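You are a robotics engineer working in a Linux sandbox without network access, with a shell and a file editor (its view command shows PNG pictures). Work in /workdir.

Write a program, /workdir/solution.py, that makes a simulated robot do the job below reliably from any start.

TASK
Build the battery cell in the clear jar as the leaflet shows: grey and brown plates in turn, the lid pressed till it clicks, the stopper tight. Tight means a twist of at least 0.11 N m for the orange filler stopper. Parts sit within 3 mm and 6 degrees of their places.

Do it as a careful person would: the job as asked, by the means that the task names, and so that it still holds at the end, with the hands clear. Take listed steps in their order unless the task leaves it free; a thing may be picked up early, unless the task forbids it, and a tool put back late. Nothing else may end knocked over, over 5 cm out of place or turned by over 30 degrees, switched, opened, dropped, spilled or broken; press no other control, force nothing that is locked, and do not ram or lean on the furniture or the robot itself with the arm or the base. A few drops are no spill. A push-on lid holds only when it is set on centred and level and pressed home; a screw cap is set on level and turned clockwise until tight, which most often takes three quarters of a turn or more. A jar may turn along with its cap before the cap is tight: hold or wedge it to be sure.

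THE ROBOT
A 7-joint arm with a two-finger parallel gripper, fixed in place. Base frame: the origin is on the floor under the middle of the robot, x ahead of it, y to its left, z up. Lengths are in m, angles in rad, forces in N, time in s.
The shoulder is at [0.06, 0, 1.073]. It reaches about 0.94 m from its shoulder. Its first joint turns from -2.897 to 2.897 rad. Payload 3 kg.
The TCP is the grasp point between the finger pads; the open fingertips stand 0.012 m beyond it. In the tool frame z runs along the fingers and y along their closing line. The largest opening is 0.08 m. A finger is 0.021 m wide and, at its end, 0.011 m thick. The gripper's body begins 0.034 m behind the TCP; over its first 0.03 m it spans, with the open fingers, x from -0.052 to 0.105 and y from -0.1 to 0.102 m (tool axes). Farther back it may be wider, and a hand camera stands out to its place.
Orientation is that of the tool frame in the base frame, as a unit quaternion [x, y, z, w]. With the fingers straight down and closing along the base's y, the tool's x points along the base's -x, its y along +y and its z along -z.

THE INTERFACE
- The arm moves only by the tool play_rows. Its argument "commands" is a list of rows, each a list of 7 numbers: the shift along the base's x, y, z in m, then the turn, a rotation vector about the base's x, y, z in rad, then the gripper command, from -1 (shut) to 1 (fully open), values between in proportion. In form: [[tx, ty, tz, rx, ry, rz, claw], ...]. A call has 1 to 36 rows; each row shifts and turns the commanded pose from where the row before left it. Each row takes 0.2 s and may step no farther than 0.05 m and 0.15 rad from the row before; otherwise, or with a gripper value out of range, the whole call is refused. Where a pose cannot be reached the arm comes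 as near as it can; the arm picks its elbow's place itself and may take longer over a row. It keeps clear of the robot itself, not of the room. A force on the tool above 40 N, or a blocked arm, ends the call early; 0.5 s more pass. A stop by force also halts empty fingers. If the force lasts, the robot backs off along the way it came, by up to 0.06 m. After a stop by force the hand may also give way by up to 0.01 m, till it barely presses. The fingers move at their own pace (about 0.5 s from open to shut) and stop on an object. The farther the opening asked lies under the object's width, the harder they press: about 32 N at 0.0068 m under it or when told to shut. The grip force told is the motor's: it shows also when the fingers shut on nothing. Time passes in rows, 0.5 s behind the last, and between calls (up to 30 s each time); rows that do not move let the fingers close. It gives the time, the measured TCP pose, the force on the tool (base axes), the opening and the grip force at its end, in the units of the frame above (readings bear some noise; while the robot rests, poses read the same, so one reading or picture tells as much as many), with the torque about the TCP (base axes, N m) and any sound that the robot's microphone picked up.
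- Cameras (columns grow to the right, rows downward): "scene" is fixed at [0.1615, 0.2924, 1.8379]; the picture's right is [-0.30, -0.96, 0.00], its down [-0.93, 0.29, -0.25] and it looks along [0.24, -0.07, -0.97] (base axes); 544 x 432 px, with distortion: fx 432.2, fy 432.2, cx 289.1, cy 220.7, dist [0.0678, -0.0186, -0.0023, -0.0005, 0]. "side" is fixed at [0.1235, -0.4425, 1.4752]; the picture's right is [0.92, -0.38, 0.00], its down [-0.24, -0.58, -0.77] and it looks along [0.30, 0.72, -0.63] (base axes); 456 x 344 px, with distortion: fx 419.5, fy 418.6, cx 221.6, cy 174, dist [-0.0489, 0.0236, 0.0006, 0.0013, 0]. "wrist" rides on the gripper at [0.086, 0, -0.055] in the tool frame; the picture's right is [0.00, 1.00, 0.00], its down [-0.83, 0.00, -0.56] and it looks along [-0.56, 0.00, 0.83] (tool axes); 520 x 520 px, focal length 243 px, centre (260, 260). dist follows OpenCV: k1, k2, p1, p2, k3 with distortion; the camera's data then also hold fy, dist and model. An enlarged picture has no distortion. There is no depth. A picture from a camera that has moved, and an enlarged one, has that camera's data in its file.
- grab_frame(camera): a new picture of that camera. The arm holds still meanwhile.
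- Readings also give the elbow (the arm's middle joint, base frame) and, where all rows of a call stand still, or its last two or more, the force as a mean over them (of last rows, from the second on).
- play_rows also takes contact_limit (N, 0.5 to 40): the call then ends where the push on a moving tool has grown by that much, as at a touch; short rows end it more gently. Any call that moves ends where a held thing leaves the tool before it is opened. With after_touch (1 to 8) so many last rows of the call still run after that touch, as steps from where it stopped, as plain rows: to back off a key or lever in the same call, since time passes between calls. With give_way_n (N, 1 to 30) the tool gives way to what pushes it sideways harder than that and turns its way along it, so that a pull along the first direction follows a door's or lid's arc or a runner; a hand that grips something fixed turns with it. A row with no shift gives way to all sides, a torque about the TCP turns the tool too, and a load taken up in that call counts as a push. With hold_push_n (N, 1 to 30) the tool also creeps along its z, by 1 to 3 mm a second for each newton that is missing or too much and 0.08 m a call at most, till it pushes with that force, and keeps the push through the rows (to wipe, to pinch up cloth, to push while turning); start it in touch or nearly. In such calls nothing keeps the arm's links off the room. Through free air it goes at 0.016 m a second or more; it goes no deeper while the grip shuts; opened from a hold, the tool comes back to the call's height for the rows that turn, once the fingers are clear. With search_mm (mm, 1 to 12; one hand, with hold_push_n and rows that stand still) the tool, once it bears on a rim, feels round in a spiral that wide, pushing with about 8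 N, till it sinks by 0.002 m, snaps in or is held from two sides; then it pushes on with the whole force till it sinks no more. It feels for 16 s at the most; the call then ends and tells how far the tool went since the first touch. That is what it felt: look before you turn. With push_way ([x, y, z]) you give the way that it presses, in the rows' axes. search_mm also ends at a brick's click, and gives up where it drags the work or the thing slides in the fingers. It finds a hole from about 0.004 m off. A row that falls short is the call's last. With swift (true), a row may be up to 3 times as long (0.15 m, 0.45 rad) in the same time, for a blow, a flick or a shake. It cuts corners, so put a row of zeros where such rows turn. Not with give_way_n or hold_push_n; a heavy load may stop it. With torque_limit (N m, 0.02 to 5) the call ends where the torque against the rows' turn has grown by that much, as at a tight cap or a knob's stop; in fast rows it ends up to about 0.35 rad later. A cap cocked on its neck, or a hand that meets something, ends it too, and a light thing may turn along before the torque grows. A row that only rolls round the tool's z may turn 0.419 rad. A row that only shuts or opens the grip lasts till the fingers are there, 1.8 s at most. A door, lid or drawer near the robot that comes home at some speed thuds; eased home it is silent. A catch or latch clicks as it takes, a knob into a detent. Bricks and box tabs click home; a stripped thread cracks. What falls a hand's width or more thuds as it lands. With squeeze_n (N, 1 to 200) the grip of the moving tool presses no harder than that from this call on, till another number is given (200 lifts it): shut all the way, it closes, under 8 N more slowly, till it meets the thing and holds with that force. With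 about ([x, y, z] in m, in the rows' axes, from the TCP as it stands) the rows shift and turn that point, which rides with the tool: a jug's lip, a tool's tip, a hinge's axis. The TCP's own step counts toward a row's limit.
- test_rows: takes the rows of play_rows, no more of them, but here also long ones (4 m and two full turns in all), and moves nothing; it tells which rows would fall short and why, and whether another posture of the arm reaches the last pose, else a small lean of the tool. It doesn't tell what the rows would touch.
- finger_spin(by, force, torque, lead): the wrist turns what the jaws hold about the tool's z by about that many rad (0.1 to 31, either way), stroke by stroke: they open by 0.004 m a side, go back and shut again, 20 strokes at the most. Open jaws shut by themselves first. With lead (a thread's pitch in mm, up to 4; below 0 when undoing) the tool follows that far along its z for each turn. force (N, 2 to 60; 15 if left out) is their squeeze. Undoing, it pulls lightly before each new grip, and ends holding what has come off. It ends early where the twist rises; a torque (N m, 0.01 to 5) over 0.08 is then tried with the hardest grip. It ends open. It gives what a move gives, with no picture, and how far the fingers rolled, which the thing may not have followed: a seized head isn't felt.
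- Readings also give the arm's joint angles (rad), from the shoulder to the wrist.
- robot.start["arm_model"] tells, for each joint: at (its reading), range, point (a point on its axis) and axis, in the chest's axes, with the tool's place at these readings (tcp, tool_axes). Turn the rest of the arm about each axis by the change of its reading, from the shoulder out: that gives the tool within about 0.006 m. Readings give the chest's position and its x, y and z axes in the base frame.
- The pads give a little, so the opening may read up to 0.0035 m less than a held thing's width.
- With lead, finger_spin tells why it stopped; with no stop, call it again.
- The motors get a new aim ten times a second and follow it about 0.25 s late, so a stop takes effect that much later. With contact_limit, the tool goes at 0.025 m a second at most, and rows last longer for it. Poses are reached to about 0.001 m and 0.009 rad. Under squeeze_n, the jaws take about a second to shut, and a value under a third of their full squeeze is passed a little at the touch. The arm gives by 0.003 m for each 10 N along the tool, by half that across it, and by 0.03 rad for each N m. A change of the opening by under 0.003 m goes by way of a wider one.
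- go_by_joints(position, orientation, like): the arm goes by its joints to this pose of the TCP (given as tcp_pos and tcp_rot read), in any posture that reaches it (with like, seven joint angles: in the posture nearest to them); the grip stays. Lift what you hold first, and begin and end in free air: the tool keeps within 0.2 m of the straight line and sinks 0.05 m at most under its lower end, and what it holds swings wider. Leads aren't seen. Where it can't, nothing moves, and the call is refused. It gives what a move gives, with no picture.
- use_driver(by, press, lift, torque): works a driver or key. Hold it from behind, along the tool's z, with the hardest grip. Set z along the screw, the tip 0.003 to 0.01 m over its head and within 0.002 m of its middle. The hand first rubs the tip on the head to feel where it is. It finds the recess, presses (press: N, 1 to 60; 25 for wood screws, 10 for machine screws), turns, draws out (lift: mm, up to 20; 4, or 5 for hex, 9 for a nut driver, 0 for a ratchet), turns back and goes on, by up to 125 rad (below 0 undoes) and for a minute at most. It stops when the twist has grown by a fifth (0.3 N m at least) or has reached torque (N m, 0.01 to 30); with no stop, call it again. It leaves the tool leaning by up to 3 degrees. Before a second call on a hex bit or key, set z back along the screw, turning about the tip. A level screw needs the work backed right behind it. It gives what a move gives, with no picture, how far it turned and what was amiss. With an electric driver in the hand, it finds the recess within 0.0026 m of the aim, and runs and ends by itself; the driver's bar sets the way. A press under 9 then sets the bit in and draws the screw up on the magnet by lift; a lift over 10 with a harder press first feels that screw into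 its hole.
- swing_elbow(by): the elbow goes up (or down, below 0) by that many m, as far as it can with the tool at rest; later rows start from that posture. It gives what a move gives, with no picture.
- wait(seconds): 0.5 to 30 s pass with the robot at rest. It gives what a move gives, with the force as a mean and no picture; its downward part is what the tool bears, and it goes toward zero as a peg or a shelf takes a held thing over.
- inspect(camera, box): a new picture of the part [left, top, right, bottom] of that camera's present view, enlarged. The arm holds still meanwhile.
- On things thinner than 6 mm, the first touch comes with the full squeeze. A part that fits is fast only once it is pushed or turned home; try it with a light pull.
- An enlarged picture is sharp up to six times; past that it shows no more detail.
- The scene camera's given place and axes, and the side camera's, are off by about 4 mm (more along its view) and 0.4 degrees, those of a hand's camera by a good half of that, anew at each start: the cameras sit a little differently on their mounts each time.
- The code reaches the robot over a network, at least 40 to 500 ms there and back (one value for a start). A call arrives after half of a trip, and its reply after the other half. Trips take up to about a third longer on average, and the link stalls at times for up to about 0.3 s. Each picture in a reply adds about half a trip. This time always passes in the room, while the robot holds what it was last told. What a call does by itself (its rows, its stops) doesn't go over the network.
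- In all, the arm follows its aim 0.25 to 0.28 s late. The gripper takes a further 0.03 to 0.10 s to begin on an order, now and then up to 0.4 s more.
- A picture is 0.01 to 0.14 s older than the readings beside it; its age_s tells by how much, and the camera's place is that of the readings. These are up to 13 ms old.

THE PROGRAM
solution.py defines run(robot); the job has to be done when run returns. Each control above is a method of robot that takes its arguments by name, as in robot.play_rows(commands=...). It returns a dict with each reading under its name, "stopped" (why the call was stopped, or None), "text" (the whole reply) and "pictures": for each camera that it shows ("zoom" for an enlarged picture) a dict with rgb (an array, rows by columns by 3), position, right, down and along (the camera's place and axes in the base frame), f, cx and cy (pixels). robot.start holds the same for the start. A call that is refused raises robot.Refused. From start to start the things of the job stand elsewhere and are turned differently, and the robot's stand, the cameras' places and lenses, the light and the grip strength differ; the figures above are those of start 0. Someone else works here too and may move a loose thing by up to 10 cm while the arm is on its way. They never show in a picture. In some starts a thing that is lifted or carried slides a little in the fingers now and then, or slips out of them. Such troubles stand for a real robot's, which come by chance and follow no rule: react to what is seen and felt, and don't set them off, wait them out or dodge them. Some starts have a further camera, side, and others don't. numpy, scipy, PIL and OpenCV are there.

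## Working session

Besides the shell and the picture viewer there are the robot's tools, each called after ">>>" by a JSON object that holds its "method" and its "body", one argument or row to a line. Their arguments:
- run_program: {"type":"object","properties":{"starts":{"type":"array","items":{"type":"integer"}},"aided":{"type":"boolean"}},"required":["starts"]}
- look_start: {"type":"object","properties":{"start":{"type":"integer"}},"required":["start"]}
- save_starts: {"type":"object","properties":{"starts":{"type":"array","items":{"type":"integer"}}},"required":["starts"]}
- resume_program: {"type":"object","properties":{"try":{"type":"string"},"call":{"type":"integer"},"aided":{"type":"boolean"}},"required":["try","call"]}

Start 0 reads:
time: 0.0
tcp_pos: [0.1909, 0.3431, 1.075]
tcp_rot: [0.0, 1.0, 0.0, 0.0]
force: [0.7, 1.0, 0.3]
wrist_torque: [-0.03, 0.01, 0.0]
width: 0.0798
finger_force: 0.0
joint angles: [1.203, -0.567, 0.003, 2.611, 0.002, 1.096, 1.204]
elbow: [0.0236, -0.0948, 1.3843]
chest position: [0.0001, -0.0, 1.0731]
chest axes: [[1.0, 0.0, 0.0], [0.0, 1.0, 0.0], [0.0, 0.0, 1.0]]
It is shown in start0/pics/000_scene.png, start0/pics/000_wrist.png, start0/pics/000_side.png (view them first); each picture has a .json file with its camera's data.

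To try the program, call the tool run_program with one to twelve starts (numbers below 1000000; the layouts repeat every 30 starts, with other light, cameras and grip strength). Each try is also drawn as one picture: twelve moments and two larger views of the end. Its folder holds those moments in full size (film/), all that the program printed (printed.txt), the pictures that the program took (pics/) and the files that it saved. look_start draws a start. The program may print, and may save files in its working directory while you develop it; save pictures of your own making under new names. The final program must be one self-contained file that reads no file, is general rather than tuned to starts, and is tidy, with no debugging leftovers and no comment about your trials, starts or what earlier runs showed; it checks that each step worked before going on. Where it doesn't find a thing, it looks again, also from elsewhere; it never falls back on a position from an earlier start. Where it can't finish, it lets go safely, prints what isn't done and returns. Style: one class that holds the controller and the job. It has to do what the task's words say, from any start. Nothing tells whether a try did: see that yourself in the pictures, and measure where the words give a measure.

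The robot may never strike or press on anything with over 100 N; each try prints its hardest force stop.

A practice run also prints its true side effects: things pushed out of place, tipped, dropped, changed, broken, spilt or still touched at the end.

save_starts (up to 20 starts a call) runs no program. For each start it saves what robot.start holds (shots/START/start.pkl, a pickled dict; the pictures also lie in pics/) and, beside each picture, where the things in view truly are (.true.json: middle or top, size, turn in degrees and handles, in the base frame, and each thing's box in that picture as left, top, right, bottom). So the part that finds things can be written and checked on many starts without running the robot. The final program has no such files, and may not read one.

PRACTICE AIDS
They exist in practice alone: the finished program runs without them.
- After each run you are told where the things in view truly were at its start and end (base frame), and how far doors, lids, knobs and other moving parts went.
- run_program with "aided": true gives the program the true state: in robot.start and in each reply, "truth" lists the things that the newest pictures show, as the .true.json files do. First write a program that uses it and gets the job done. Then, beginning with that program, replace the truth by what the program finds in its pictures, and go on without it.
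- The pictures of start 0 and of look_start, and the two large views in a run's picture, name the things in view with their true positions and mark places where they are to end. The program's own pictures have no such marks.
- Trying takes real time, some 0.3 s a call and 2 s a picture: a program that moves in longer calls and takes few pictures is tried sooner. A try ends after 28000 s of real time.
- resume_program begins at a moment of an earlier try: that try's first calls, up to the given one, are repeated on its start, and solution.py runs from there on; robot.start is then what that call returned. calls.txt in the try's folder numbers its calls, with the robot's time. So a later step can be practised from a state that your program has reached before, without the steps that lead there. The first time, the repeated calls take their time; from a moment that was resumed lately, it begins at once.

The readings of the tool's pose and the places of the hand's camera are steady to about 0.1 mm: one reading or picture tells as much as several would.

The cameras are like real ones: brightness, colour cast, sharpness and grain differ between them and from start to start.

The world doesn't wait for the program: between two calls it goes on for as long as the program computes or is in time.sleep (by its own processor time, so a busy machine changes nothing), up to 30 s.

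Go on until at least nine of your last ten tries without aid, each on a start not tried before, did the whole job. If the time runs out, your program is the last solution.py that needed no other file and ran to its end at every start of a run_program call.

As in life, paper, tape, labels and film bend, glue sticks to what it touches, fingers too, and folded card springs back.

```bash
cd /workdir; ls -laR . | head -50; cat start0/pics/*.json; nproc; free -g; python3 -V; pip list 2>/dev/null
```

```text
.:
total 16
drwxr-xr-x  4 agent agent 4096 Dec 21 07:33 .
drwxr-xr-x 22 root  root  4096 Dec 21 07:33 ..
drwxr-xr-x  2 agent agent 4096 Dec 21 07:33 pics
drwxr-xr-x  3 agent agent 4096 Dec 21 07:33 start0

./pics:
total 8
drwxr-xr-x 2 agent agent 4096 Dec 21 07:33 .
drwxr-xr-x 4 agent agent 4096 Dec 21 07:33 ..

./start0:
total 12
drwxr-xr-x 3 agent agent 4096 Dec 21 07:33 .
drwxr-xr-x 4 agent agent 4096 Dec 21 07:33 ..
drwxr-xr-x 2 agent agent 4096 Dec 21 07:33 pics

./start0/pics:
total 900
drwxr-xr-x 2 agent agent   4096 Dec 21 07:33 .
drwxr-xr-x 3 agent agent   4096 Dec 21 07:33 ..
-rw-r--r-- 1 agent agent    279 Jan  1  1970 000_scene.json
-rw-r--r-- 1 agent agent 319849 Jan  1  1970 000_scene.png
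-rw-r--r-- 1 agent agent    276 Jan  1  1970 000_side.json
-rw-r--r-- 1 agent agent 239422 Jan  1  1970 000_side.png
-rw-r--r-- 1 agent agent    193 Jan  1  1970 000_wrist.json
-rw-r--r-- 1 agent agent 333120 Jan  1  1970 000_wrist.png
{"position": [0.1615, 0.2924, 1.8379], "right": [-0.2953, -0.9554, 0.0], "down": [-0.9259, 0.2861, -0.2468], "along": [0.2358, -0.0729, -0.9691], "f": 432.2, "cx": 289.1, "cy": 220.7, "fy": 432.2, "dist": [0.0678, -0.0186, -0.0023, -0.0005, 0], "model": "radial", "age_s": 0.054}{"position": [0.1235, -0.4425, 1.4752], "right": [0.9231, -0.3846, 0.0], "down": [-0.2431, -0.5835, -0.7748], "along": [0.298, 0.7153, -0.6322], "f": 419.5, "cx": 221.6, "cy": 174.0, "fy": 418.6, "dist": [-0.0489, 0.0236, 0.0006, 0.0013, 0], "model": "radial", "age_s": 0.093}{"position": [0.105, 0.3434, 1.1291], "right": [-0.0013, 1.0, -0.0004], "down": [0.827, 0.0012, 0.5622], "along": [0.5622, 0.0003, -0.827], "f": 243.4, "cx": 260.0, "cy": 260.0, "age_s": 0.026}2
               total        used        free      shared  buff/cache   available
Mem:               3           0           3           0           0           3
Swap:              0           0           0
Python 3.13.15
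```

View /workdir/start0/pics/000_scene.png

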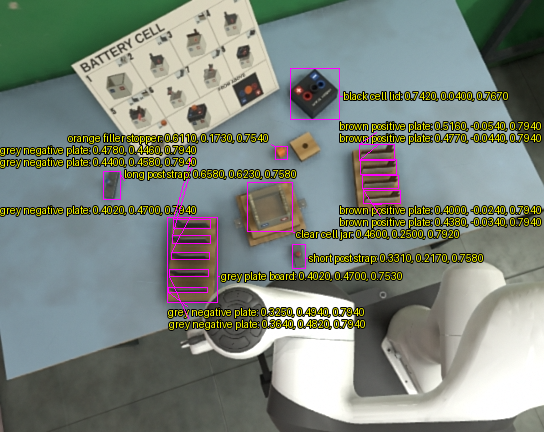

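View /workdir/start0/pics/000_wrist.png

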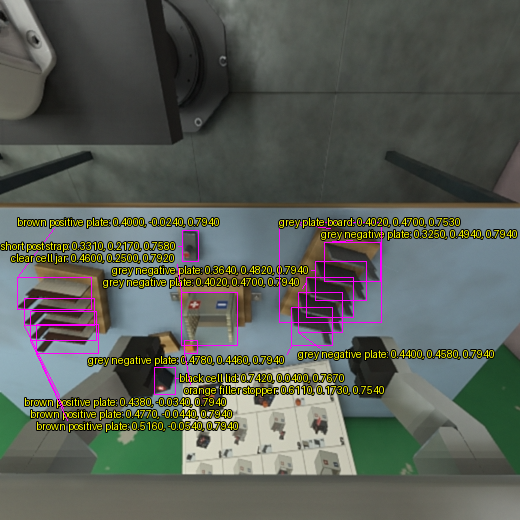

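View /workdir/start0/pics/000_side.png

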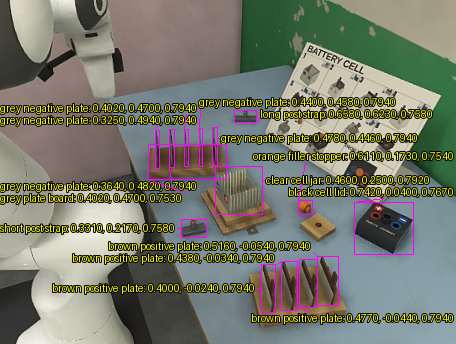

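>>> {"method": "save_starts", "body": {
  "starts": [0,1,2,3,4,5,6,7,8,9,10,11,12,13,14,15,16,17,18,19]
}}

```text
shots/0: start.pkl, pics/000_scene.true.json, pics/000_wrist.true.json, pics/000_side.true.json
shots/1: start.pkl, pics/000_scene.true.json, pics/000_wrist.true.json, pics/000_side.true.json
shots/2: start.pkl, pics/000_scene.true.json, pics/000_wrist.true.json, pics/000_side.true.json
shots/3: start.pkl, pics/000_scene.true.json, pics/000_wrist.true.json, pics/000_side.true.json
shots/4: start.pkl, pics/000_scene.true.json, pics/000_wrist.true.json, pics/000_side.true.json
shots/5: start.pkl, pics/000_scene.true.json, pics/000_wrist.true.json, pics/000_side.true.json
shots/6: start.pkl, pics/000_scene.true.json, pics/000_wrist.true.json, pics/000_side.true.json
shots/7: start.pkl, pics/000_scene.true.json, pics/000_wrist.true.json, pics/000_side.true.json
shots/8: start.pkl, pics/000_scene.true.json, pics/000_wrist.true.json, pics/000_side.true.json
shots/9: start.pkl, pics/000_scene.true.json, pics/000_wrist.true.json, pics/000_side.true.json
shots/10: start.pkl, pics/000_scene.true.json, pics/000_wrist.true.json, pics/000_side.true.json
shots/11: start.pkl, pics/000_scene.true.json, pics/000_wrist.true.json, pics/000_side.true.json
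shots/12: start.pkl, pics/000_scene.true.json, pics/000_wrist.true.json, pics/000_side.true.json
shots/13: start.pkl, pics/000_scene.true.json, pics/000_wrist.true.json, pics/000_side.true.json
shots/14: start.pkl, pics/000_scene.true.json, pics/000_wrist.true.json, pics/000_side.true.json
shots/15: start.pkl, pics/000_scene.true.json, pics/000_wrist.true.json, pics/000_side.true.json
shots/16: start.pkl, pics/000_scene.true.json, pics/000_wrist.true.json, pics/000_side.true.json
shots/17: start.pkl, pics/000_scene.true.json, pics/000_wrist.true.json, pics/000_side.true.json
shots/18: start.pkl, pics/000_scene.true.json, pics/000_wrist.true.json, pics/000_side.true.json
shots/19: start.pkl, pics/000_scene.true.json, pics/000_wrist.true.json, pics/000_side.true.json
```

```bash
cd /workdir; ls -R shots | head -40; cat shots/0/pics/*scene.true.json; python3 -c "
import pickle
d=pickle.load(open('shots/0/start.pkl','rb'))
for k,v in d.items():
    if k!='pictures': print(k,':',v)
for k,v in d['pictures'].items():
    print(k,{a:(b if a!='rgb' else b.shape) for a,b in v.items()})
"; python3 -c "import cv2,scipy,numpy,PIL;print(cv2.__version__,scipy.__version__,numpy.__version__,PIL.__version__)"
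```

```text
shots:
0
1
10
11
12
13
14
15
16
17
18
19
2
3
4
5
6
7
8
9

shots/0:
pics
start.pkl

shots/0/pics:
000_scene.json
000_scene.png
000_scene.true.json
000_side.json
000_side.png
000_side.true.json
000_wrist.json
000_wrist.png
000_wrist.true.json

shots/1:
pics
start.pkl
{"time_s": 0.0, "things": [{"name": "grey negative plate", "centre": [0.325, 0.494, 0.794], "size": [0.08, 0.004, 0.096], "yaw": -107.0, "tilt": 0, "foot_top_z": [0.746, 0.842], "box": [168, 287, 207, 292]}, {"name": "grey negative plate", "centre": [0.364, 0.482, 0.794], "size": [0.08, 0.004, 0.096], "yaw": -107.0, "tilt": 0, "foot_top_z": [0.746, 0.842], "box": [169, 269, 208, 276]}, {"name": "grey negative plate", "centre": [0.402, 0.47, 0.794], "size": [0.08, 0.004, 0.096], "yaw": -107.0, "tilt": 0, "foot_top_z": [0.746, 0.842], "box": [171, 252, 209, 259]}, {"name": "grey negative plate", "centre": [0.44, 0.458, 0.794], "size": [0.08, 0.004, 0.096], "yaw": -107.0, "tilt": 0, "foot_top_z": [0.746, 0.842], "box": [172, 235, 210, 243]}, {"name": "grey negative plate", "centre": [0.478, 0.446, 0.794], "size": [0.08, 0.004, 0.096], "yaw": -107.0, "tilt": 0, "foot_top_z": [0.746, 0.842], "box": [173, 219, 210, 228]}, {"name": "long post strap", "centre": [0.658, 0.623, 0.758], "size": [0.023, 0.073, 0.036], "yaw": -113.0, "tilt": 0, "foot_top_z": [0.74, 0.776], "box": [103, 171, 120, 199]}, {"name": "brown positive plate", "centre": [0.4, -0.024, 0.794], "size": [0.08, 0.004, 0.096], "yaw": -104.0, "tilt": 0, "foot_top_z": [0.746, 0.842], "box": [363, 190, 400, 203]}, {"name": "brown positive plate", "centre": [0.438, -0.034, 0.794], "size": [0.08, 0.004, 0.096], "yaw": -104.0, "tilt": 0, "foot_top_z": [0.746, 0.842], "box": [362, 175, 398, 188]}, {"name": "brown positive plate", "centre": [0.477,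 -0.044, 0.794], "size": [0.08, 0.004, 0.096], "yaw": -104.0, "tilt": 0, "foot_top_z": [0.746, 0.842], "box": [360, 159, 396, 174]}, {"name": "brown positive plate", "centre": [0.516, -0.054, 0.794], "size": [0.08, 0.004, 0.096], "yaw": -104.0, "tilt": 0, "foot_top_z": [0.746, 0.842], "box": [359, 144, 394, 160]}, {"name": "short post strap", "centre": [0.331, 0.217, 0.758], "size": [0.023, 0.057, 0.036], "yaw": -96.0, "tilt": 0, "foot_top_z": [0.74, 0.776], "box": [292, 244, 305, 268]}, {"name": "black cell lid", "centre": [0.742, 0.04, 0.767], "size": [0.096, 0.09, 0.055], "yaw": 116.0, "tilt": 0, "foot_top_z": [0.74, 0.795], "box": [290, 68, 339, 119]}, {"name": "orange filler stopper", "centre": [0.611, 0.173, 0.754], "size": [0.029, 0.029, 0.029], "yaw": 15.0, "tilt": 90, "foot_top_z": [0.736, 0.772], "box": [275, 146, 287, 159]}, {"name": "grey plate board", "centre": [0.402, 0.47, 0.753], "size": [0.11, 0.21, 0.026], "yaw": -107.0, "tilt": 0, "foot_top_z": [0.74, 0.766], "box": [167, 217, 217, 302]}, {"name": "clear cell jar", "centre": [0.46, 0.25, 0.792], "size": [0.09, 0.084, 0.08], "yaw": -90.0, "tilt": 0, "foot_top_z": [0.752, 0.832], "box": [247, 182, 292, 231]}]}stopped : None
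text : time: 0.0
tcp_pos: [0.1909, 0.3431, 1.075]
tcp_rot: [0.0, 1.0, 0.0, 0.0]
force: [0.7, 1.0, 0.3]
wrist_torque: [-0.03, 0.01, 0.0]
width: 0.0798
finger_force: 0.0
joint angles: [1.203, -0.567, 0.003, 2.611, 0.002, 1.096, 1.204]
elbow: [0.0236, -0.0948, 1.3843]
chest position: [0.0001, -0.0, 1.0731]
chest axes: [[1.0, 0.0, 0.0], [0.0, 1.0, 0.0], [0.0, 0.0, 1.0]]
time : 0.0
tcp_pos : [0.1909, 0.3431, 1.075]
tcp_rot : [0.0, 1.0, 0.0, 0.0]
force : [0.7, 1.0, 0.3]
wrist_torque : [-0.03, 0.01, 0.0]
width : 0.0798
finger_force : 0.0
joint angles : [1.203, -0.567, 0.003, 2.611, 0.002, 1.096, 1.204]
elbow : [0.0236, -0.0948, 1.3843]
chest position : [0.0001, -0.0, 1.0731]
chest axes : [[1.0, 0.0, 0.0], [0.0, 1.0, 0.0], [0.0, 0.0, 1.0]]
arm_model : {'at': [1.20183, -0.56688, 0.00436, 2.61154, 0.00262, 1.09694, 1.20428], 'range': [[-2.86234, 2.86234], [-1.72788, 1.72788], [-2.86234, 2.86234], [0.10472, 3.03687], [-2.86234, 2.86234], [-0.57596, 3.12414], [-3.64774, 2.07694]], 'point': [[0.06, 0.0, 0.0], [0.06, 0.0, 0.0], [-0.0012, -0.1583, 0.2666], [0.0236, -0.0932, 0.3109], [0.1593, 0.261, 0.209], [0.1593, 0.261, 0.209], [0.1908, 0.3431, 0.102]], 'axis': [[0.0, 0.0, 1.0], [-0.9327, 0.3606, 0.0], [-0.1936, -0.5008, 0.8436], [-0.934, 0.3572, -0.0023], [0.3189, 0.8307, -0.4564], [-0.9336, 0.3583, 0.0], [0.0, -0.0001, -1.0]], 'slides': [False, False, False, False, False, False, False], 'tcp': [0.1908, 0.3431, 0.002], 'tool_axes': [[-1.0, 0.0, 0.0], [0.0, 1.0, -0.0001], [0.0, -0.0001, -1.0]]}
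scene {'position': array([0.1615, 0.2924, 1.8379]), 'right': array([-0.2953, -0.9554,  0.    ]), 'down': array([-0.9259,  0.2861, -0.2468]), 'along': array([ 0.2358, -0.0729, -0.9691]), 'f': 432.2, 'cx': 289.1, 'cy': 220.7, 'fy': 432.2, 'dist': array([ 0.0678, -0.0186, -0.0023, -0.0005,  0.    ]), 'model': 'radial', 'age_s': 0.054, 'rgb': (432, 544, 3)}
wrist {'position': array([0.105 , 0.3434, 1.1291]), 'right': array([-1.3e-03,  1.0e+00, -4.0e-04]), 'down': array([0.827 , 0.0012, 0.5622]), 'along': array([ 5.622e-01,  3.000e-04, -8.270e-01]), 'f': 243.4, 'cx': 260.0, 'cy': 260.0, 'age_s': 0.026, 'rgb': (520, 520, 3)}
side {'position': array([ 0.1235, -0.4425,  1.4752]), 'right': array([ 0.9231, -0.3846,  0.    ]), 'down': array([-0.2431, -0.5835, -0.7748]), 'along': array([ 0.298 ,  0.7153, -0.6322]), 'f': 419.5, 'cx': 221.6, 'cy': 174.0, 'fy': 418.6, 'dist': array([-0.0489,  0.0236,  0.0006,  0.0013,  0.    ]), 'model': 'radial', 'age_s': 0.093, 'rgb': (344, 456, 3)}
4.12.0 1.16.1 2.3.5 12.3.0
```

```bash
cd /workdir; cat > sheet.py <<'E'
import sys
from PIL import Image
def sheet(files,out,cols,scale=1):
    ims=[Image.open(f).convert('RGB') for f in files]
    w=int(max(i.width for i in ims)*scale);h=int(max(i.height for i in ims)*scale)
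    rows=(len(ims)+cols-1)//cols
    S=Image.new('RGB',(w*cols,h*rows))
    for k,i in enumerate(ims):
        S.paste(i.resize((int(i.width*scale),int(i.height*scale)),Image.LANCZOS),((k%cols)*w,(k//cols)*h))
    S.save(out)
if __name__=='__main__':
    sheet(sys.argv[4:],sys.argv[1],int(sys.argv[2]),float(sys.argv[3]))
E
python3 sheet.py /tmp/a.png 3 1 shots/{0,1,2,3,4,5,6,7,8}/pics/000_scene.png
python3 - <<'E'
import json,pickle
for s in range(20):
    d=pickle.load(open(f'/workdir/shots/{s}/start.pkl','rb'))
    print(s,d['tcp_pos'],d['tcp_rot'],d['chest position'],d['pictures']['scene']['position'],d['pictures']['scene']['rgb'].shape,d['pictures']['wrist']['f'])
    T={}
    for c in ['scene','wrist','side']:
        for t in json.load(open(f'/workdir/shots/{s}/pics/000_{c}.true.json'))['things']:
            T[(t['name'],tuple(t['centre']))]=t
    seen=set()
    for (n,c),t in sorted(T.items()):
        if n in seen: continue
        seen.add(n)
        if s<6: print('   ',n,sum(1 for k in T if k[0]==n),c,t['size'],t['yaw'],t['tilt'],t['foot_top_z'])
E
```

```text
0 [0.1909, 0.3431, 1.075] [0.0, 1.0, 0.0, 0.0] [0.0001, -0.0, 1.0731] [0.1615 0.2924 1.8379] (432, 544, 3) 243.4
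    black cell lid 1 (0.742, 0.04, 0.767) [0.096, 0.09, 0.055] 116.0 0 [0.74, 0.795]
    brown positive plate 4 (0.4, -0.024, 0.794) [0.08, 0.004, 0.096] -104.0 0 [0.746, 0.842]
    clear cell jar 1 (0.46, 0.25, 0.792) [0.09, 0.084, 0.08] -90.0 0 [0.752, 0.832]
    grey negative plate 5 (0.325, 0.494, 0.794) [0.08, 0.004, 0.096] -107.0 0 [0.746, 0.842]
    grey plate board 1 (0.402, 0.47, 0.753) [0.11, 0.21, 0.026] -107.0 0 [0.74, 0.766]
    long post strap 1 (0.658, 0.623, 0.758) [0.023, 0.073, 0.036] -113.0 0 [0.74, 0.776]
    orange filler stopper 1 (0.611, 0.173, 0.754) [0.029, 0.029, 0.029] 15.0 90 [0.736, 0.772]
    short post strap 1 (0.331, 0.217, 0.758) [0.023, 0.057, 0.036] -96.0 0 [0.74, 0.776]
1 [0.3655, 0.1685, 1.0414] [0.0, 1.0, 0.0, 0.0] [0.0, -0.0, 1.0731] [0.0327 0.5438 1.7303] (432, 544, 3) 243.4
    black cell lid 1 (0.39, 0.659, 0.767) [0.096, 0.09, 0.055] 154.0 0 [0.74, 0.795]
    brown plate board 1 (0.509, 0.408, 0.753) [0.11, 0.17, 0.026] -33.0 0 [0.74, 0.766]
    brown positive plate 4 (0.476, 0.358, 0.794) [0.08, 0.004, 0.096] -33.0 0 [0.746, 0.842]
    clear cell jar 1 (0.29, 0.502, 0.792) [0.09, 0.084, 0.08] -45.0 0 [0.752, 0.832]
    grey negative plate 5 (0.077, 0.669, 0.794) [0.08, 0.004, 0.096] -63.0 0 [0.746, 0.842]
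    long post strap 1 (0.076, 0.513, 0.758) [0.023, 0.073, 0.036] -110.0 0 [0.74, 0.776]
    orange filler stopper 1 (0.381, 0.434, 0.754) [0.029, 0.029, 0.029] -148.0 0 [0.74, 0.769]
    short post strap 1 (0.442, 0.256, 0.758) [0.023, 0.057, 0.036] -17.0 0 [0.74, 0.776]
2 [0.3254, 0.4554, 1.0622] [0.0, 1.0, 0.0, 0.0] [0.0002, -0.0001, 1.0731] [ 0.2395 -0.1154  1.768 ] (432, 544, 3) 243.4
    black cell lid 1 (0.607, 0.219, 0.767) [0.096, 0.09, 0.055] 83.0 0 [0.74, 0.795]
    brown positive plate 4 (0.399, -0.014, 0.794) [0.08, 0.004, 0.096] -112.0 0 [0.746, 0.842]
    clear cell jar 1 (0.46, 0.15, 0.792) [0.09, 0.084, 0.08] -90.0 0 [0.752, 0.832]
    grey negative plate 5 (0.447, 0.362, 0.794) [0.08, 0.004, 0.096] -66.0 0 [0.746, 0.842]
    grey plate board 1 (0.52, 0.395, 0.753) [0.11, 0.21, 0.026] -66.0 0 [0.74, 0.766]
    long post strap 1 (0.322, 0.304, 0.758) [0.023, 0.073, 0.036] 81.0 0 [0.74, 0.776]
    orange filler stopper 1 (0.705, -0.05, 0.754) [0.029, 0.029, 0.029] -1.0 0 [0.74, 0.769]
    short post strap 1 (0.528, -0.215, 0.758) [0.023, 0.057, 0.036] 38.0 0 [0.74, 0.776]
3 [0.3839, 0.4074, 1.0168] [0.0, 1.0, 0.0, 0.0] [-0.0001, 0.0001, 1.073] [0.2044 0.6685 1.8   ] (432, 544, 3) 243.4
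    black cell lid 1 (0.254, 0.807, 0.767) [0.096, 0.09, 0.055] 149.0 0 [0.74, 0.795]
    brown plate board 1 (0.408, 0.316, 0.753) [0.11, 0.17, 0.026] -48.0 0 [0.74, 0.766]
    brown positive plate 4 (0.363, 0.276, 0.794) [0.08, 0.004, 0.096] -48.0 0 [0.746, 0.842]
    clear cell jar 1 (0.29, 0.502, 0.792) [0.09, 0.084, 0.08] -45.0 0 [0.752, 0.832]
    grey negative plate 5 (0.068, 0.592, 0.794) [0.08, 0.004, 0.096] -42.0 0 [0.746, 0.842]
    long post strap 1 (0.06, 0.807, 0.758) [0.023, 0.073, 0.036] -54.0 0 [0.74, 0.776]
    orange filler stopper 1 (0.22, 0.427, 0.754) [0.029, 0.029, 0.029] -90.0 0 [0.74, 0.769]
    short post strap 1 (0.528, 0.484, 0.758) [0.023, 0.057, 0.036] -111.0 0 [0.74, 0.776]
    vent rest 1 (0.449, 0.548, 0.748) [0.06, 0.06, 0.016] -45.0 0 [0.74, 0.756]
4 [0.3302, 0.3556, 1.1142] [0.001, 1.0, 0.0, -0.002] [-0.0001, -0.0001, 1.073] [0.3924 0.3389 1.7828] (432, 544, 3) 243.4
    black cell lid 1 (0.702, 0.282, 0.767) [0.096, 0.09, 0.055] -127.0 0 [0.74, 0.795]
    brown positive plate 4 (0.521, -0.019, 0.794) [0.08, 0.004, 0.096] -88.0 0 [0.746, 0.842]
    clear cell jar 1 (0.51, 0.25, 0.792) [0.09, 0.084, 0.08] -90.0 0 [0.752, 0.832]
    grey negative plate 5 (0.44, 0.471, 0.794) [0.08, 0.004, 0.096] -91.0 0 [0.746, 0.842]
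    grey plate board 1 (0.52, 0.469, 0.753) [0.11, 0.21, 0.026] -91.0 0 [0.74, 0.766]
    long post strap 1 (0.71, 0.469, 0.758) [0.023, 0.073, 0.036] 74.0 0 [0.74, 0.776]
    orange filler stopper 1 (0.461, 0.155, 0.754) [0.029, 0.029, 0.029] 65.0 0 [0.74, 0.769]
    short post strap 1 (0.367, 0.091, 0.758) [0.023, 0.057, 0.036] 15.0 0 [0.74, 0.776]
5 [0.2826, 0.3868, 1.024] [0.0, 1.0, 0.0, 0.0] [-0.0001, -0.0001, 1.0732] [0.2055 0.0185 1.8046] (432, 544, 3) 243.4
    black cell lid 1 (0.633, -0.018, 0.767) [0.096, 0.09, 0.055] -113.0 0 [0.74, 0.795]
    brown positive plate 4 (0.388, -0.046, 0.794) [0.08, 0.004, 0.096] -56.0 0 [0.746, 0.842]
    clear cell jar 1 (0.46, 0.2, 0.792) [0.09, 0.084, 0.08] -90.0 0 [0.752, 0.832]
    grey negative plate 5 (0.38, 0.384, 0.794) [0.08, 0.004, 0.096] -82.0 0 [0.746, 0.842]
    grey plate board 1 (0.459, 0.396, 0.753) [0.11, 0.21, 0.026] -82.0 0 [0.74, 0.766]
    long post strap 1 (0.46, 0.53, 0.758) [0.023, 0.073, 0.036] 96.0 0 [0.74, 0.776]
    orange filler stopper 1 (0.678, 0.219, 0.754) [0.029, 0.029, 0.029] 171.0 0 [0.74, 0.769]
    short post strap 1 (0.364, -0.239, 0.758) [0.023, 0.057, 0.036] 142.0 0 [0.74, 0.776]
6 [0.0117, 0.5589, 1.0826] [0.0, 1.0, 0.0, 0.0] [0.0, 0.0001, 1.073] [0.289  0.2254 1.752 ] (432, 544, 3) 243.4
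7 [0.3353, 0.1658, 1.0975] [0.0, 1.0, 0.0, 0.0] [-0.0, 0.0001, 1.0731] [0.1624 0.4196 1.841 ] (432, 544, 3) 243.4
8 [0.3551, 0.4328, 1.0571] [0.0, 1.0, 0.0, 0.0] [-0.0, -0.0001, 1.0731] [0.1875 0.2125 1.8531] (432, 544, 3) 243.4
9 [0.4346, 0.2157, 1.0845] [0.0, 1.0, 0.0, 0.0] [-0.0001, 0.0001, 1.0732] [0.2083 0.4615 1.8383] (432, 544, 3) 243.4
10 [0.1537, 0.4011, 1.0863] [0.0, 1.0, 0.0, 0.0] [0.0, -0.0001, 1.073] [0.3026 0.7298 1.8102] (432, 544, 3) 243.4
11 [0.1881, -0.3495, 1.0982] [0.0, 1.0, 0.0, 0.0] [-0.0, 0.0, 1.073] [-0.1414 -0.5694  1.8417] (432, 544, 3) 243.4
12 [0.3204, 0.3433, 1.1059] [0.0, 1.0, 0.0, 0.0] [-0.0, -0.0, 1.0728] [0.2609 0.5143 1.8022] (432, 544, 3) 243.4
13 [0.4207, -0.0584, 1.0422] [0.0, 1.0, 0.0, 0.0] [-0.0001, 0.0, 1.073] [0.1852 0.4783 2.1301] (432, 544, 3) 243.4
14 [0.2435, 0.3221, 1.0361] [0.0, 1.0, 0.0, 0.0] [-0.0, 0.0, 1.073] [0.1956 0.2325 1.806 ] (432, 544, 3) 243.4
15 [-0.0729, 0.4609, 1.0975] [0.0, 1.0, 0.0, 0.0] [-0.0, 0.0, 1.0728] [0.1513 0.4432 1.8495] (432, 544, 3) 243.4
16 [-0.0853, 0.4776, 1.0744] [0.0, 1.0, 0.0, 0.0] [-0.0001, 0.0001, 1.0731] [0.2861 0.3883 1.9036] (432, 544, 3) 243.4
17 [-0.0165, 0.4848, 1.0629] [0.0, 1.0, 0.0, 0.0] [0.0001, 0.0001, 1.073] [0.243  0.2239 1.8595] (432, 544, 3) 243.4
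18 [-0.0351, 0.4875, 1.079] [0.0, 1.0, 0.0, 0.0] [0.0001, 0.0001, 1.073] [0.1929 0.3935 1.7508] (432, 544, 3) 243.4
19 [0.4338, 0.1841, 1.039] [0.0, 1.0, 0.0, 0.0] [-0.0, 0.0, 1.073] [0.0317 0.4894 1.7962] (432, 544, 3) 243.4
```

View /tmp/a.png

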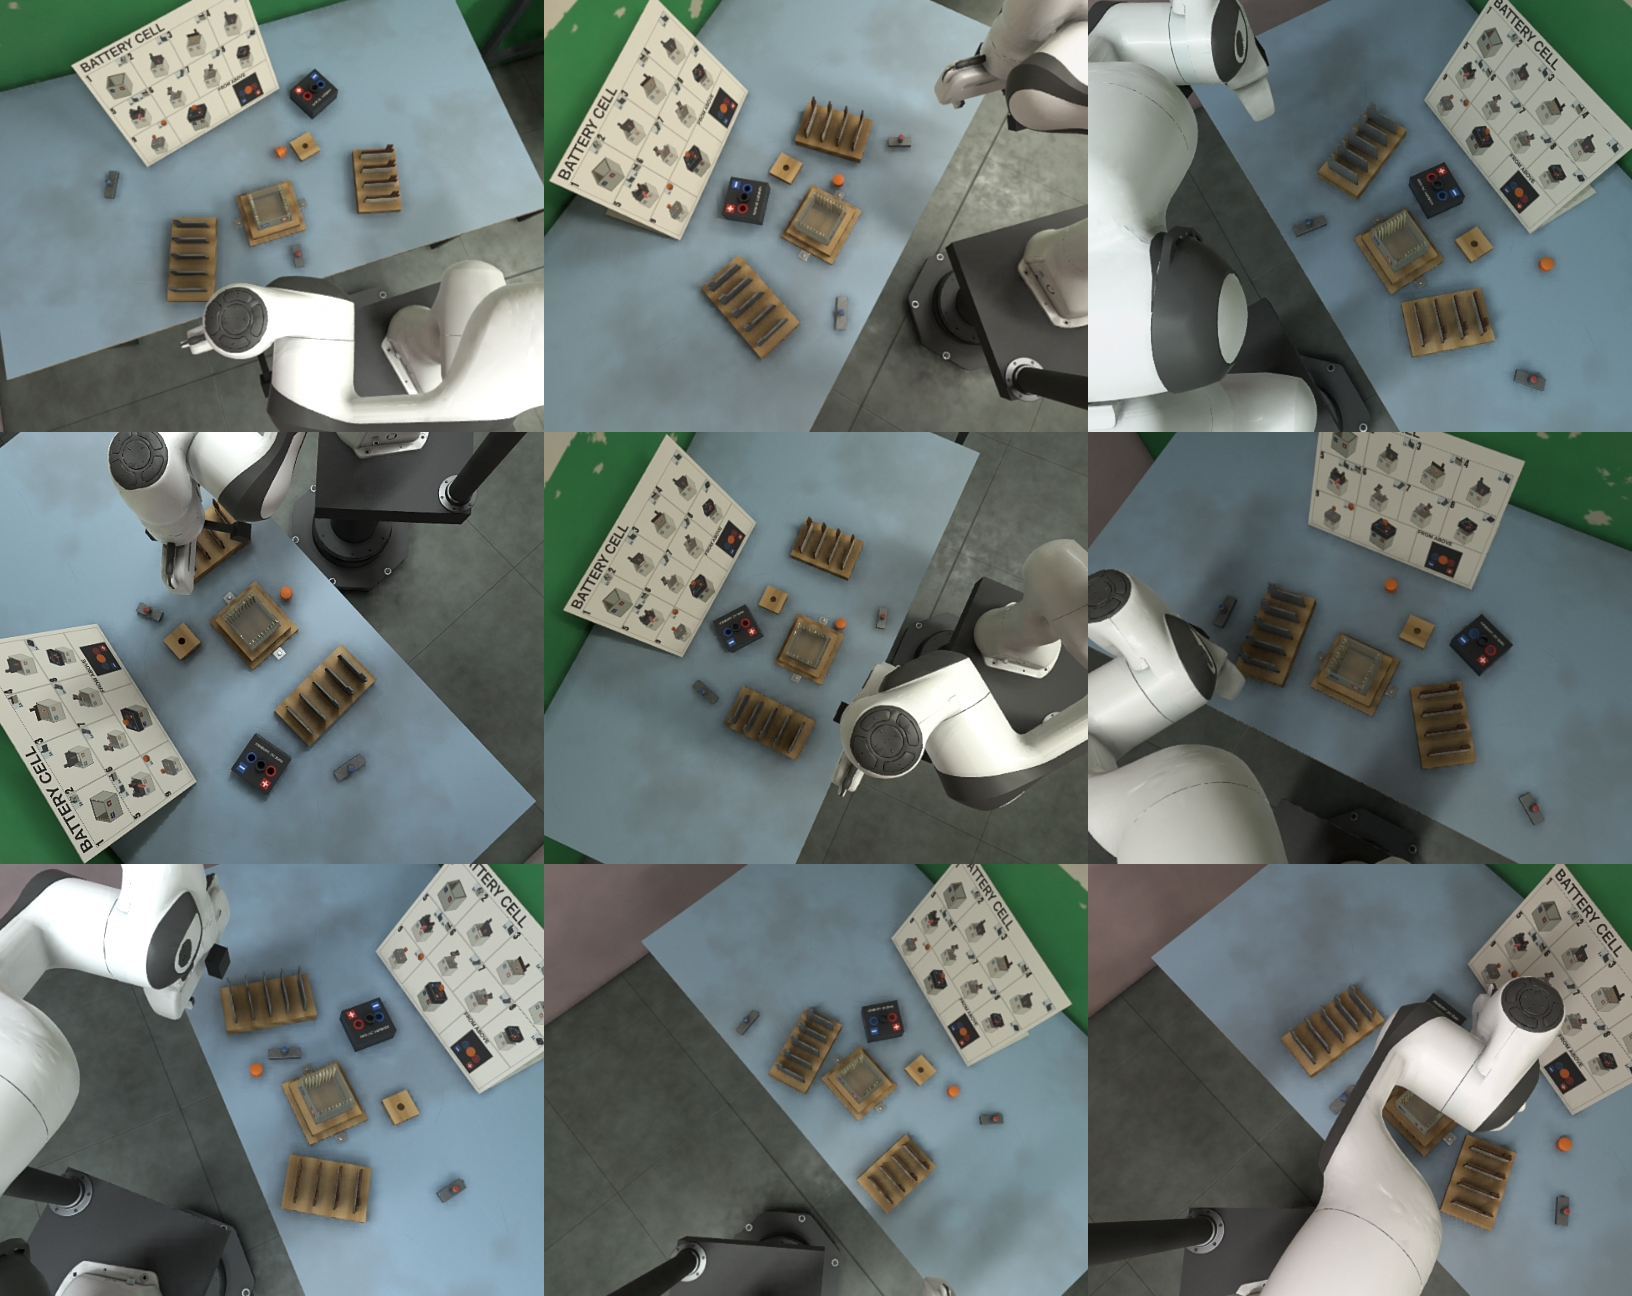

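```bash
cd /workdir; cat > solution.py <<'E'
import numpy as np, os
def run(robot):
    print(os.getcwd(), os.listdir('.'))
    print([m for m in dir(robot) if not m.startswith('__')])
    for cam,box in [('scene',[65,0,285,170]),('scene',[70,40,160,120]),('scene',[130,10,220,90]),('scene',[190,0,280,80]),('scene',[110,90,200,170]),('scene',[190,50,280,130]),('scene',[230,170,320,250]),('side',[280,30,450,190]),('side',[190,150,290,240]),('side',[340,190,430,260]),('side',[250,240,350,330]),('side',[140,115,240,190]),('side',[280,190,340,245]),('side',[170,210,220,245])]:
        r=robot.inspect(camera=cam,box=box)
        p=r['pictures']['zoom']
        print(cam,box,r['text'],{k:(v if k!='rgb' else v.shape) for k,v in p.items()}, r.keys())
E
```

```text
(no output)
```

>>> {"method": "run_program", "body": {
  "starts": [0],
  "aided": true
}}

```text
start 0: the program ran to its end; ended at 10 s after 14 calls; force stops 0; side effects: none; picture: runs/002_start0/film.png
truly, at the start (base frame, m): grey negative plate middle [0.325, 0.494, 0.794], turned -107.0 degrees; grey negative plate middle [0.364, 0.482, 0.794], turned -107.0 degrees; grey negative plate middle [0.402, 0.47, 0.794], turned -107.0 degrees; grey negative plate middle [0.44, 0.458, 0.794], turned -107.0 degrees; grey negative plate middle [0.478, 0.446, 0.794], turned -107.0 degrees; long post strap middle [0.658, 0.623, 0.758], turned -113.0 degrees; brown positive plate middle [0.4, -0.024, 0.794], turned -104.0 degrees; brown positive plate middle [0.438, -0.034, 0.794], turned -104.0 degrees; brown positive plate middle [0.477, -0.044, 0.794], turned -104.0 degrees; brown positive plate middle [0.516, -0.054, 0.794], turned -104.0 degrees; short post strap middle [0.331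, 0.217, 0.758], turned -96.0 degrees; black cell lid middle [0.742, 0.04, 0.767], turned 116.0 degrees; orange filler stopper middle [0.611, 0.173, 0.754], turned 15.0 degrees; grey plate board middle [0.402, 0.47, 0.753], turned -107.0 degrees; clear cell jar middle [0.46, 0.25, 0.792], turned -90.0 degrees
truly, at the end (base frame, m): grey negative plate middle [0.325, 0.494, 0.794], turned -107.0 degrees; grey negative plate middle [0.364, 0.482, 0.794], turned -107.0 degrees; grey negative plate middle [0.402, 0.47, 0.794], turned -107.0 degrees; grey negative plate middle [0.44, 0.458, 0.794], turned -107.0 degrees; grey negative plate middle [0.478, 0.446, 0.794], turned -107.0 degrees; long post strap middle [0.658, 0.623, 0.758], turned -113.0 degrees; brown positive plate middle [0.4, -0.024, 0.794], turned -104.0 degrees; brown positive plate middle [0.438, -0.034, 0.794], turned -104.0 degrees; brown positive plate middle [0.477, -0.044, 0.794], turned -104.0 degrees; brown positive plate middle [0.516, -0.054, 0.794], turned -104.0 degrees; short post strap middle [0.331, 0.217, 0.758], turned -96.0 degrees; black cell lid middle [0.742, 0.04, 0.767], turned 116.0 degrees; orange filler stopper middle [0.611, 0.173, 0.754], turned 15.0 degrees; grey plate board middle [0.402, 0.47, 0.753], turned -107.0 degrees; clear cell jar middle [0.46, 0.25, 0.792], turned -90.0 degrees
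0.4425,  1.4752]), 'right': array([ 0.9231, -0.3846,  0.    ]), 'down': array([-0.2431, -0.5835, -0.7748]), 'along': array([ 0.298 ,  0.7153, -0.6322]), 'f': 1610.5, 'cx': 157.2, 'cy': 92.4, 'age_s': 0.102, 'rgb': (347, 456, 3)} dict_keys(['stopped', 'text', '3.84 times; it has an f, cx and cy of its own', 'truth', 'pictures'])
side [340, 190, 430, 260] 4.89 times; it has an f, cx and cy of its own {'position': array([ 0.1235, -0.4425,  1.4752]), 'right': array([ 0.9231, -0.3846,  0.    ]), 'down': array([-0.2431, -0.5835, -0.7748]), 'along': array([ 0.298 ,  0.7153, -0.6322]), 'f': 2049.5, 'cx': -576.4, 'cy': -78.5, 'age_s': 0.103, 'rgb': (347, 456, 3)} dict_keys(['stopped', 'text', '4.89 times; it has an f, cx and cy of its own', 'truth', 'pictures'])
side [250, 240, 350, 330] 3.79 times; it has an f, cx and cy of its own {'position': array([ 0.1235, -0.4425,  1.4752]), 'right': array([ 0.9231, -0.3846,  0.    ]), 'down': array([-0.2431, -0.5835, -0.7748]), 'along': array([ 0.298 ,  0.7153, -0.6322]), 'f': 1589.7, 'cx': -71.2, 'cy': -250.8, 'age_s': 0.095, 'rgb': (347, 456, 3)} dict_keys(['stopped', 'text', '3.79 times; it has an f, cx and cy of its own', 'truth', 'pictures'])
side [140, 115, 240, 190] 4.55 times; it has an f, cx and cy of its own {'position': array([ 0.1235, -0.4425,  1.4752]), 'right': array([ 0.9231, -0.3846,  0.    ]), 'down': array([-0.2431, -0.5835, -0.7748]), 'along': array([ 0.298 ,  0.7153, -0.6322]), 'f': 1907.0, 'cx': 372.2, 'cy': 271.7, 'age_s': 0.097, 'rgb': (347, 456, 3)} dict_keys(['stopped', 'text', '4.55 times; it has an f, cx and cy of its own', 'truth', 'pictures'])
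side [280, 190, 340, 245] 6.27 times; it has an f, cx and cy of its own {'position': array([ 0.1235, -0.4425,  1.4752]), 'right': array([ 0.9231, -0.3846,  0.    ]), 'down': array([-0.2431, -0.5835, -0.7748]), 'along': array([ 0.298 ,  0.7153, -0.6322]), 'f': 2628.4, 'cx': -327.2, 'cy': -100.7, 'age_s': 0.085, 'rgb': (347, 456, 3)} dict_keys(['stopped', 'text', '6.27 times; it has an f, cx and cy of its own', 'truth', 'pictures'])
side [170, 210, 220, 245] 9.10 times; it has an f, cx and cy of its own {'position': array([ 0.1235, -0.4425,  1.4752]), 'right': array([ 0.9231, -0.3846,  0.    ]), 'down': array([-0.2431, -0.5835, -0.7748]), 'along': array([ 0.298 ,  0.7153, -0.6322]), 'f': 3817.2, 'cx': 470.5, 'cy': -315.4, 'age_s': 0.063, 'rgb': (347, 456, 3)} dict_keys(['stopped', 'text', '9.10 times; it has an f, cx and cy of its own', 'truth', 'pictures'])
```

```bash
cd /workdir; ls -R runs/002_start0; head -c 1500 runs/002_start0/printed.txt; cat runs/002_start0/calls.txt; python3 sheet.py /tmp/a.png 3 1.2 $(ls runs/002_start0/pics/*zoom.png | head -6);python3 sheet.py /tmp/b.png 3 1.2 $(ls runs/002_start0/pics/*zoom.png | tail -8)
```

```text
runs/002_start0:
calls.txt
film
film.png
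pics
printed.txt
solution.py

runs/002_start0/film:
00_0s.png
01_0s.png
02_0s.png
03_6s.png
04_6s.png
05_6s.png
06_6s.png
07_6s.png
08_6s.png
09_10s.png
10_10s.png
11_10s.png

runs/002_start0/pics:
000_scene.json
000_scene.png
000_side.json
000_side.png
000_wrist.json
000_wrist.png
001_zoom.json
001_zoom.png
002_zoom.json
002_zoom.png
003_zoom.json
003_zoom.png
004_zoom.json
004_zoom.png
005_zoom.json
005_zoom.png
006_zoom.json
006_zoom.png
007_zoom.json
007_zoom.png
008_zoom.json
008_zoom.png
010_zoom.json
010_zoom.png
011_zoom.json
011_zoom.png
012_zoom.json
012_zoom.png
013_zoom.json
013_zoom.png
014_zoom.json
014_zoom.png
015_zoom.json
015_zoom.png
/workdir/runs/002_start0 ['.link', 'solution.py', 'printed.txt', 'pics']
['Refused', '_answer', '_n', 'start']
scene [65, 0, 285, 170] 2.52 times; it has an f, cx and cy of its own {'position': array([0.1615, 0.2924, 1.8379]), 'right': array([-0.2953, -0.9554,  0.    ]), 'down': array([-0.9259,  0.2861, -0.2468]), 'along': array([ 0.2358, -0.0729, -0.9691]), 'f': 1088.4, 'cx': 554.0, 'cy': 552.5, 'age_s': 0.077, 'rgb': (435, 544, 3)} dict_keys(['stopped', 'text', '2.52 times; it has an f, cx and cy of its own', 'truth', 'pictures'])
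scene [70, 40, 160, 120] 5.52 times; it has an f, cx and cy of its own {'position': array([0.1615, 0.2924, 1.8379]), 'right': array([-0.2953, -0.9554,  0.    ]), 'down': array([-0.9259,  0.2861, -0.2468]), 'along': array([ 0.2358, -0.0729, -0.9691]), 'f': 2387.4, 'cx': 1214.9, 'cy': 979.0, 'age_s': 0.095, 'rgb': (435, 544, 3)} dict_keys(['stopped', 'text', '5.52 times; it has an f, cx and cy of its own', 'truth', 'pictures'])
scene [130, 10, 220, 90] 5.57 times; it has an f, cx and cy of its own {'position': array([0.1615, 0.2924, 1.8379]), 'right': array([-0.2953, -0.9554,  0.    ]), 'down': array([-0.9259,  0.2861, -0.2468]), 'along': array([ 0.2358, -0.0729, -0.9691]), 'f': 2405.2, 'cx': 896.1, 'cy': 1150.1, 'age_s': 0.106, 'rgb': (435, 544, 3)} dict_keys(['stopped', 'text', '5.57 times; it has an f, cx and cy of its own', 'truth', 'pictures'])
scene [190, 0, 280, 80] 5.61 times; it has an f, cx and cy of its own {'position': array([0.1615, 0.21 0.3 s inspect
2 1.1 s inspect
3 2.0 s inspect
4 2.7 s inspect
5 3.4 s inspect
6 4.0 s inspect
7 4.8 s inspect
8 5.4 s inspect
9 6.1 s inspect
10 6.8 s inspect
11 7.4 s inspect
12 8.1 s inspect
13 8.9 s inspect
14 9.7 s inspect
```

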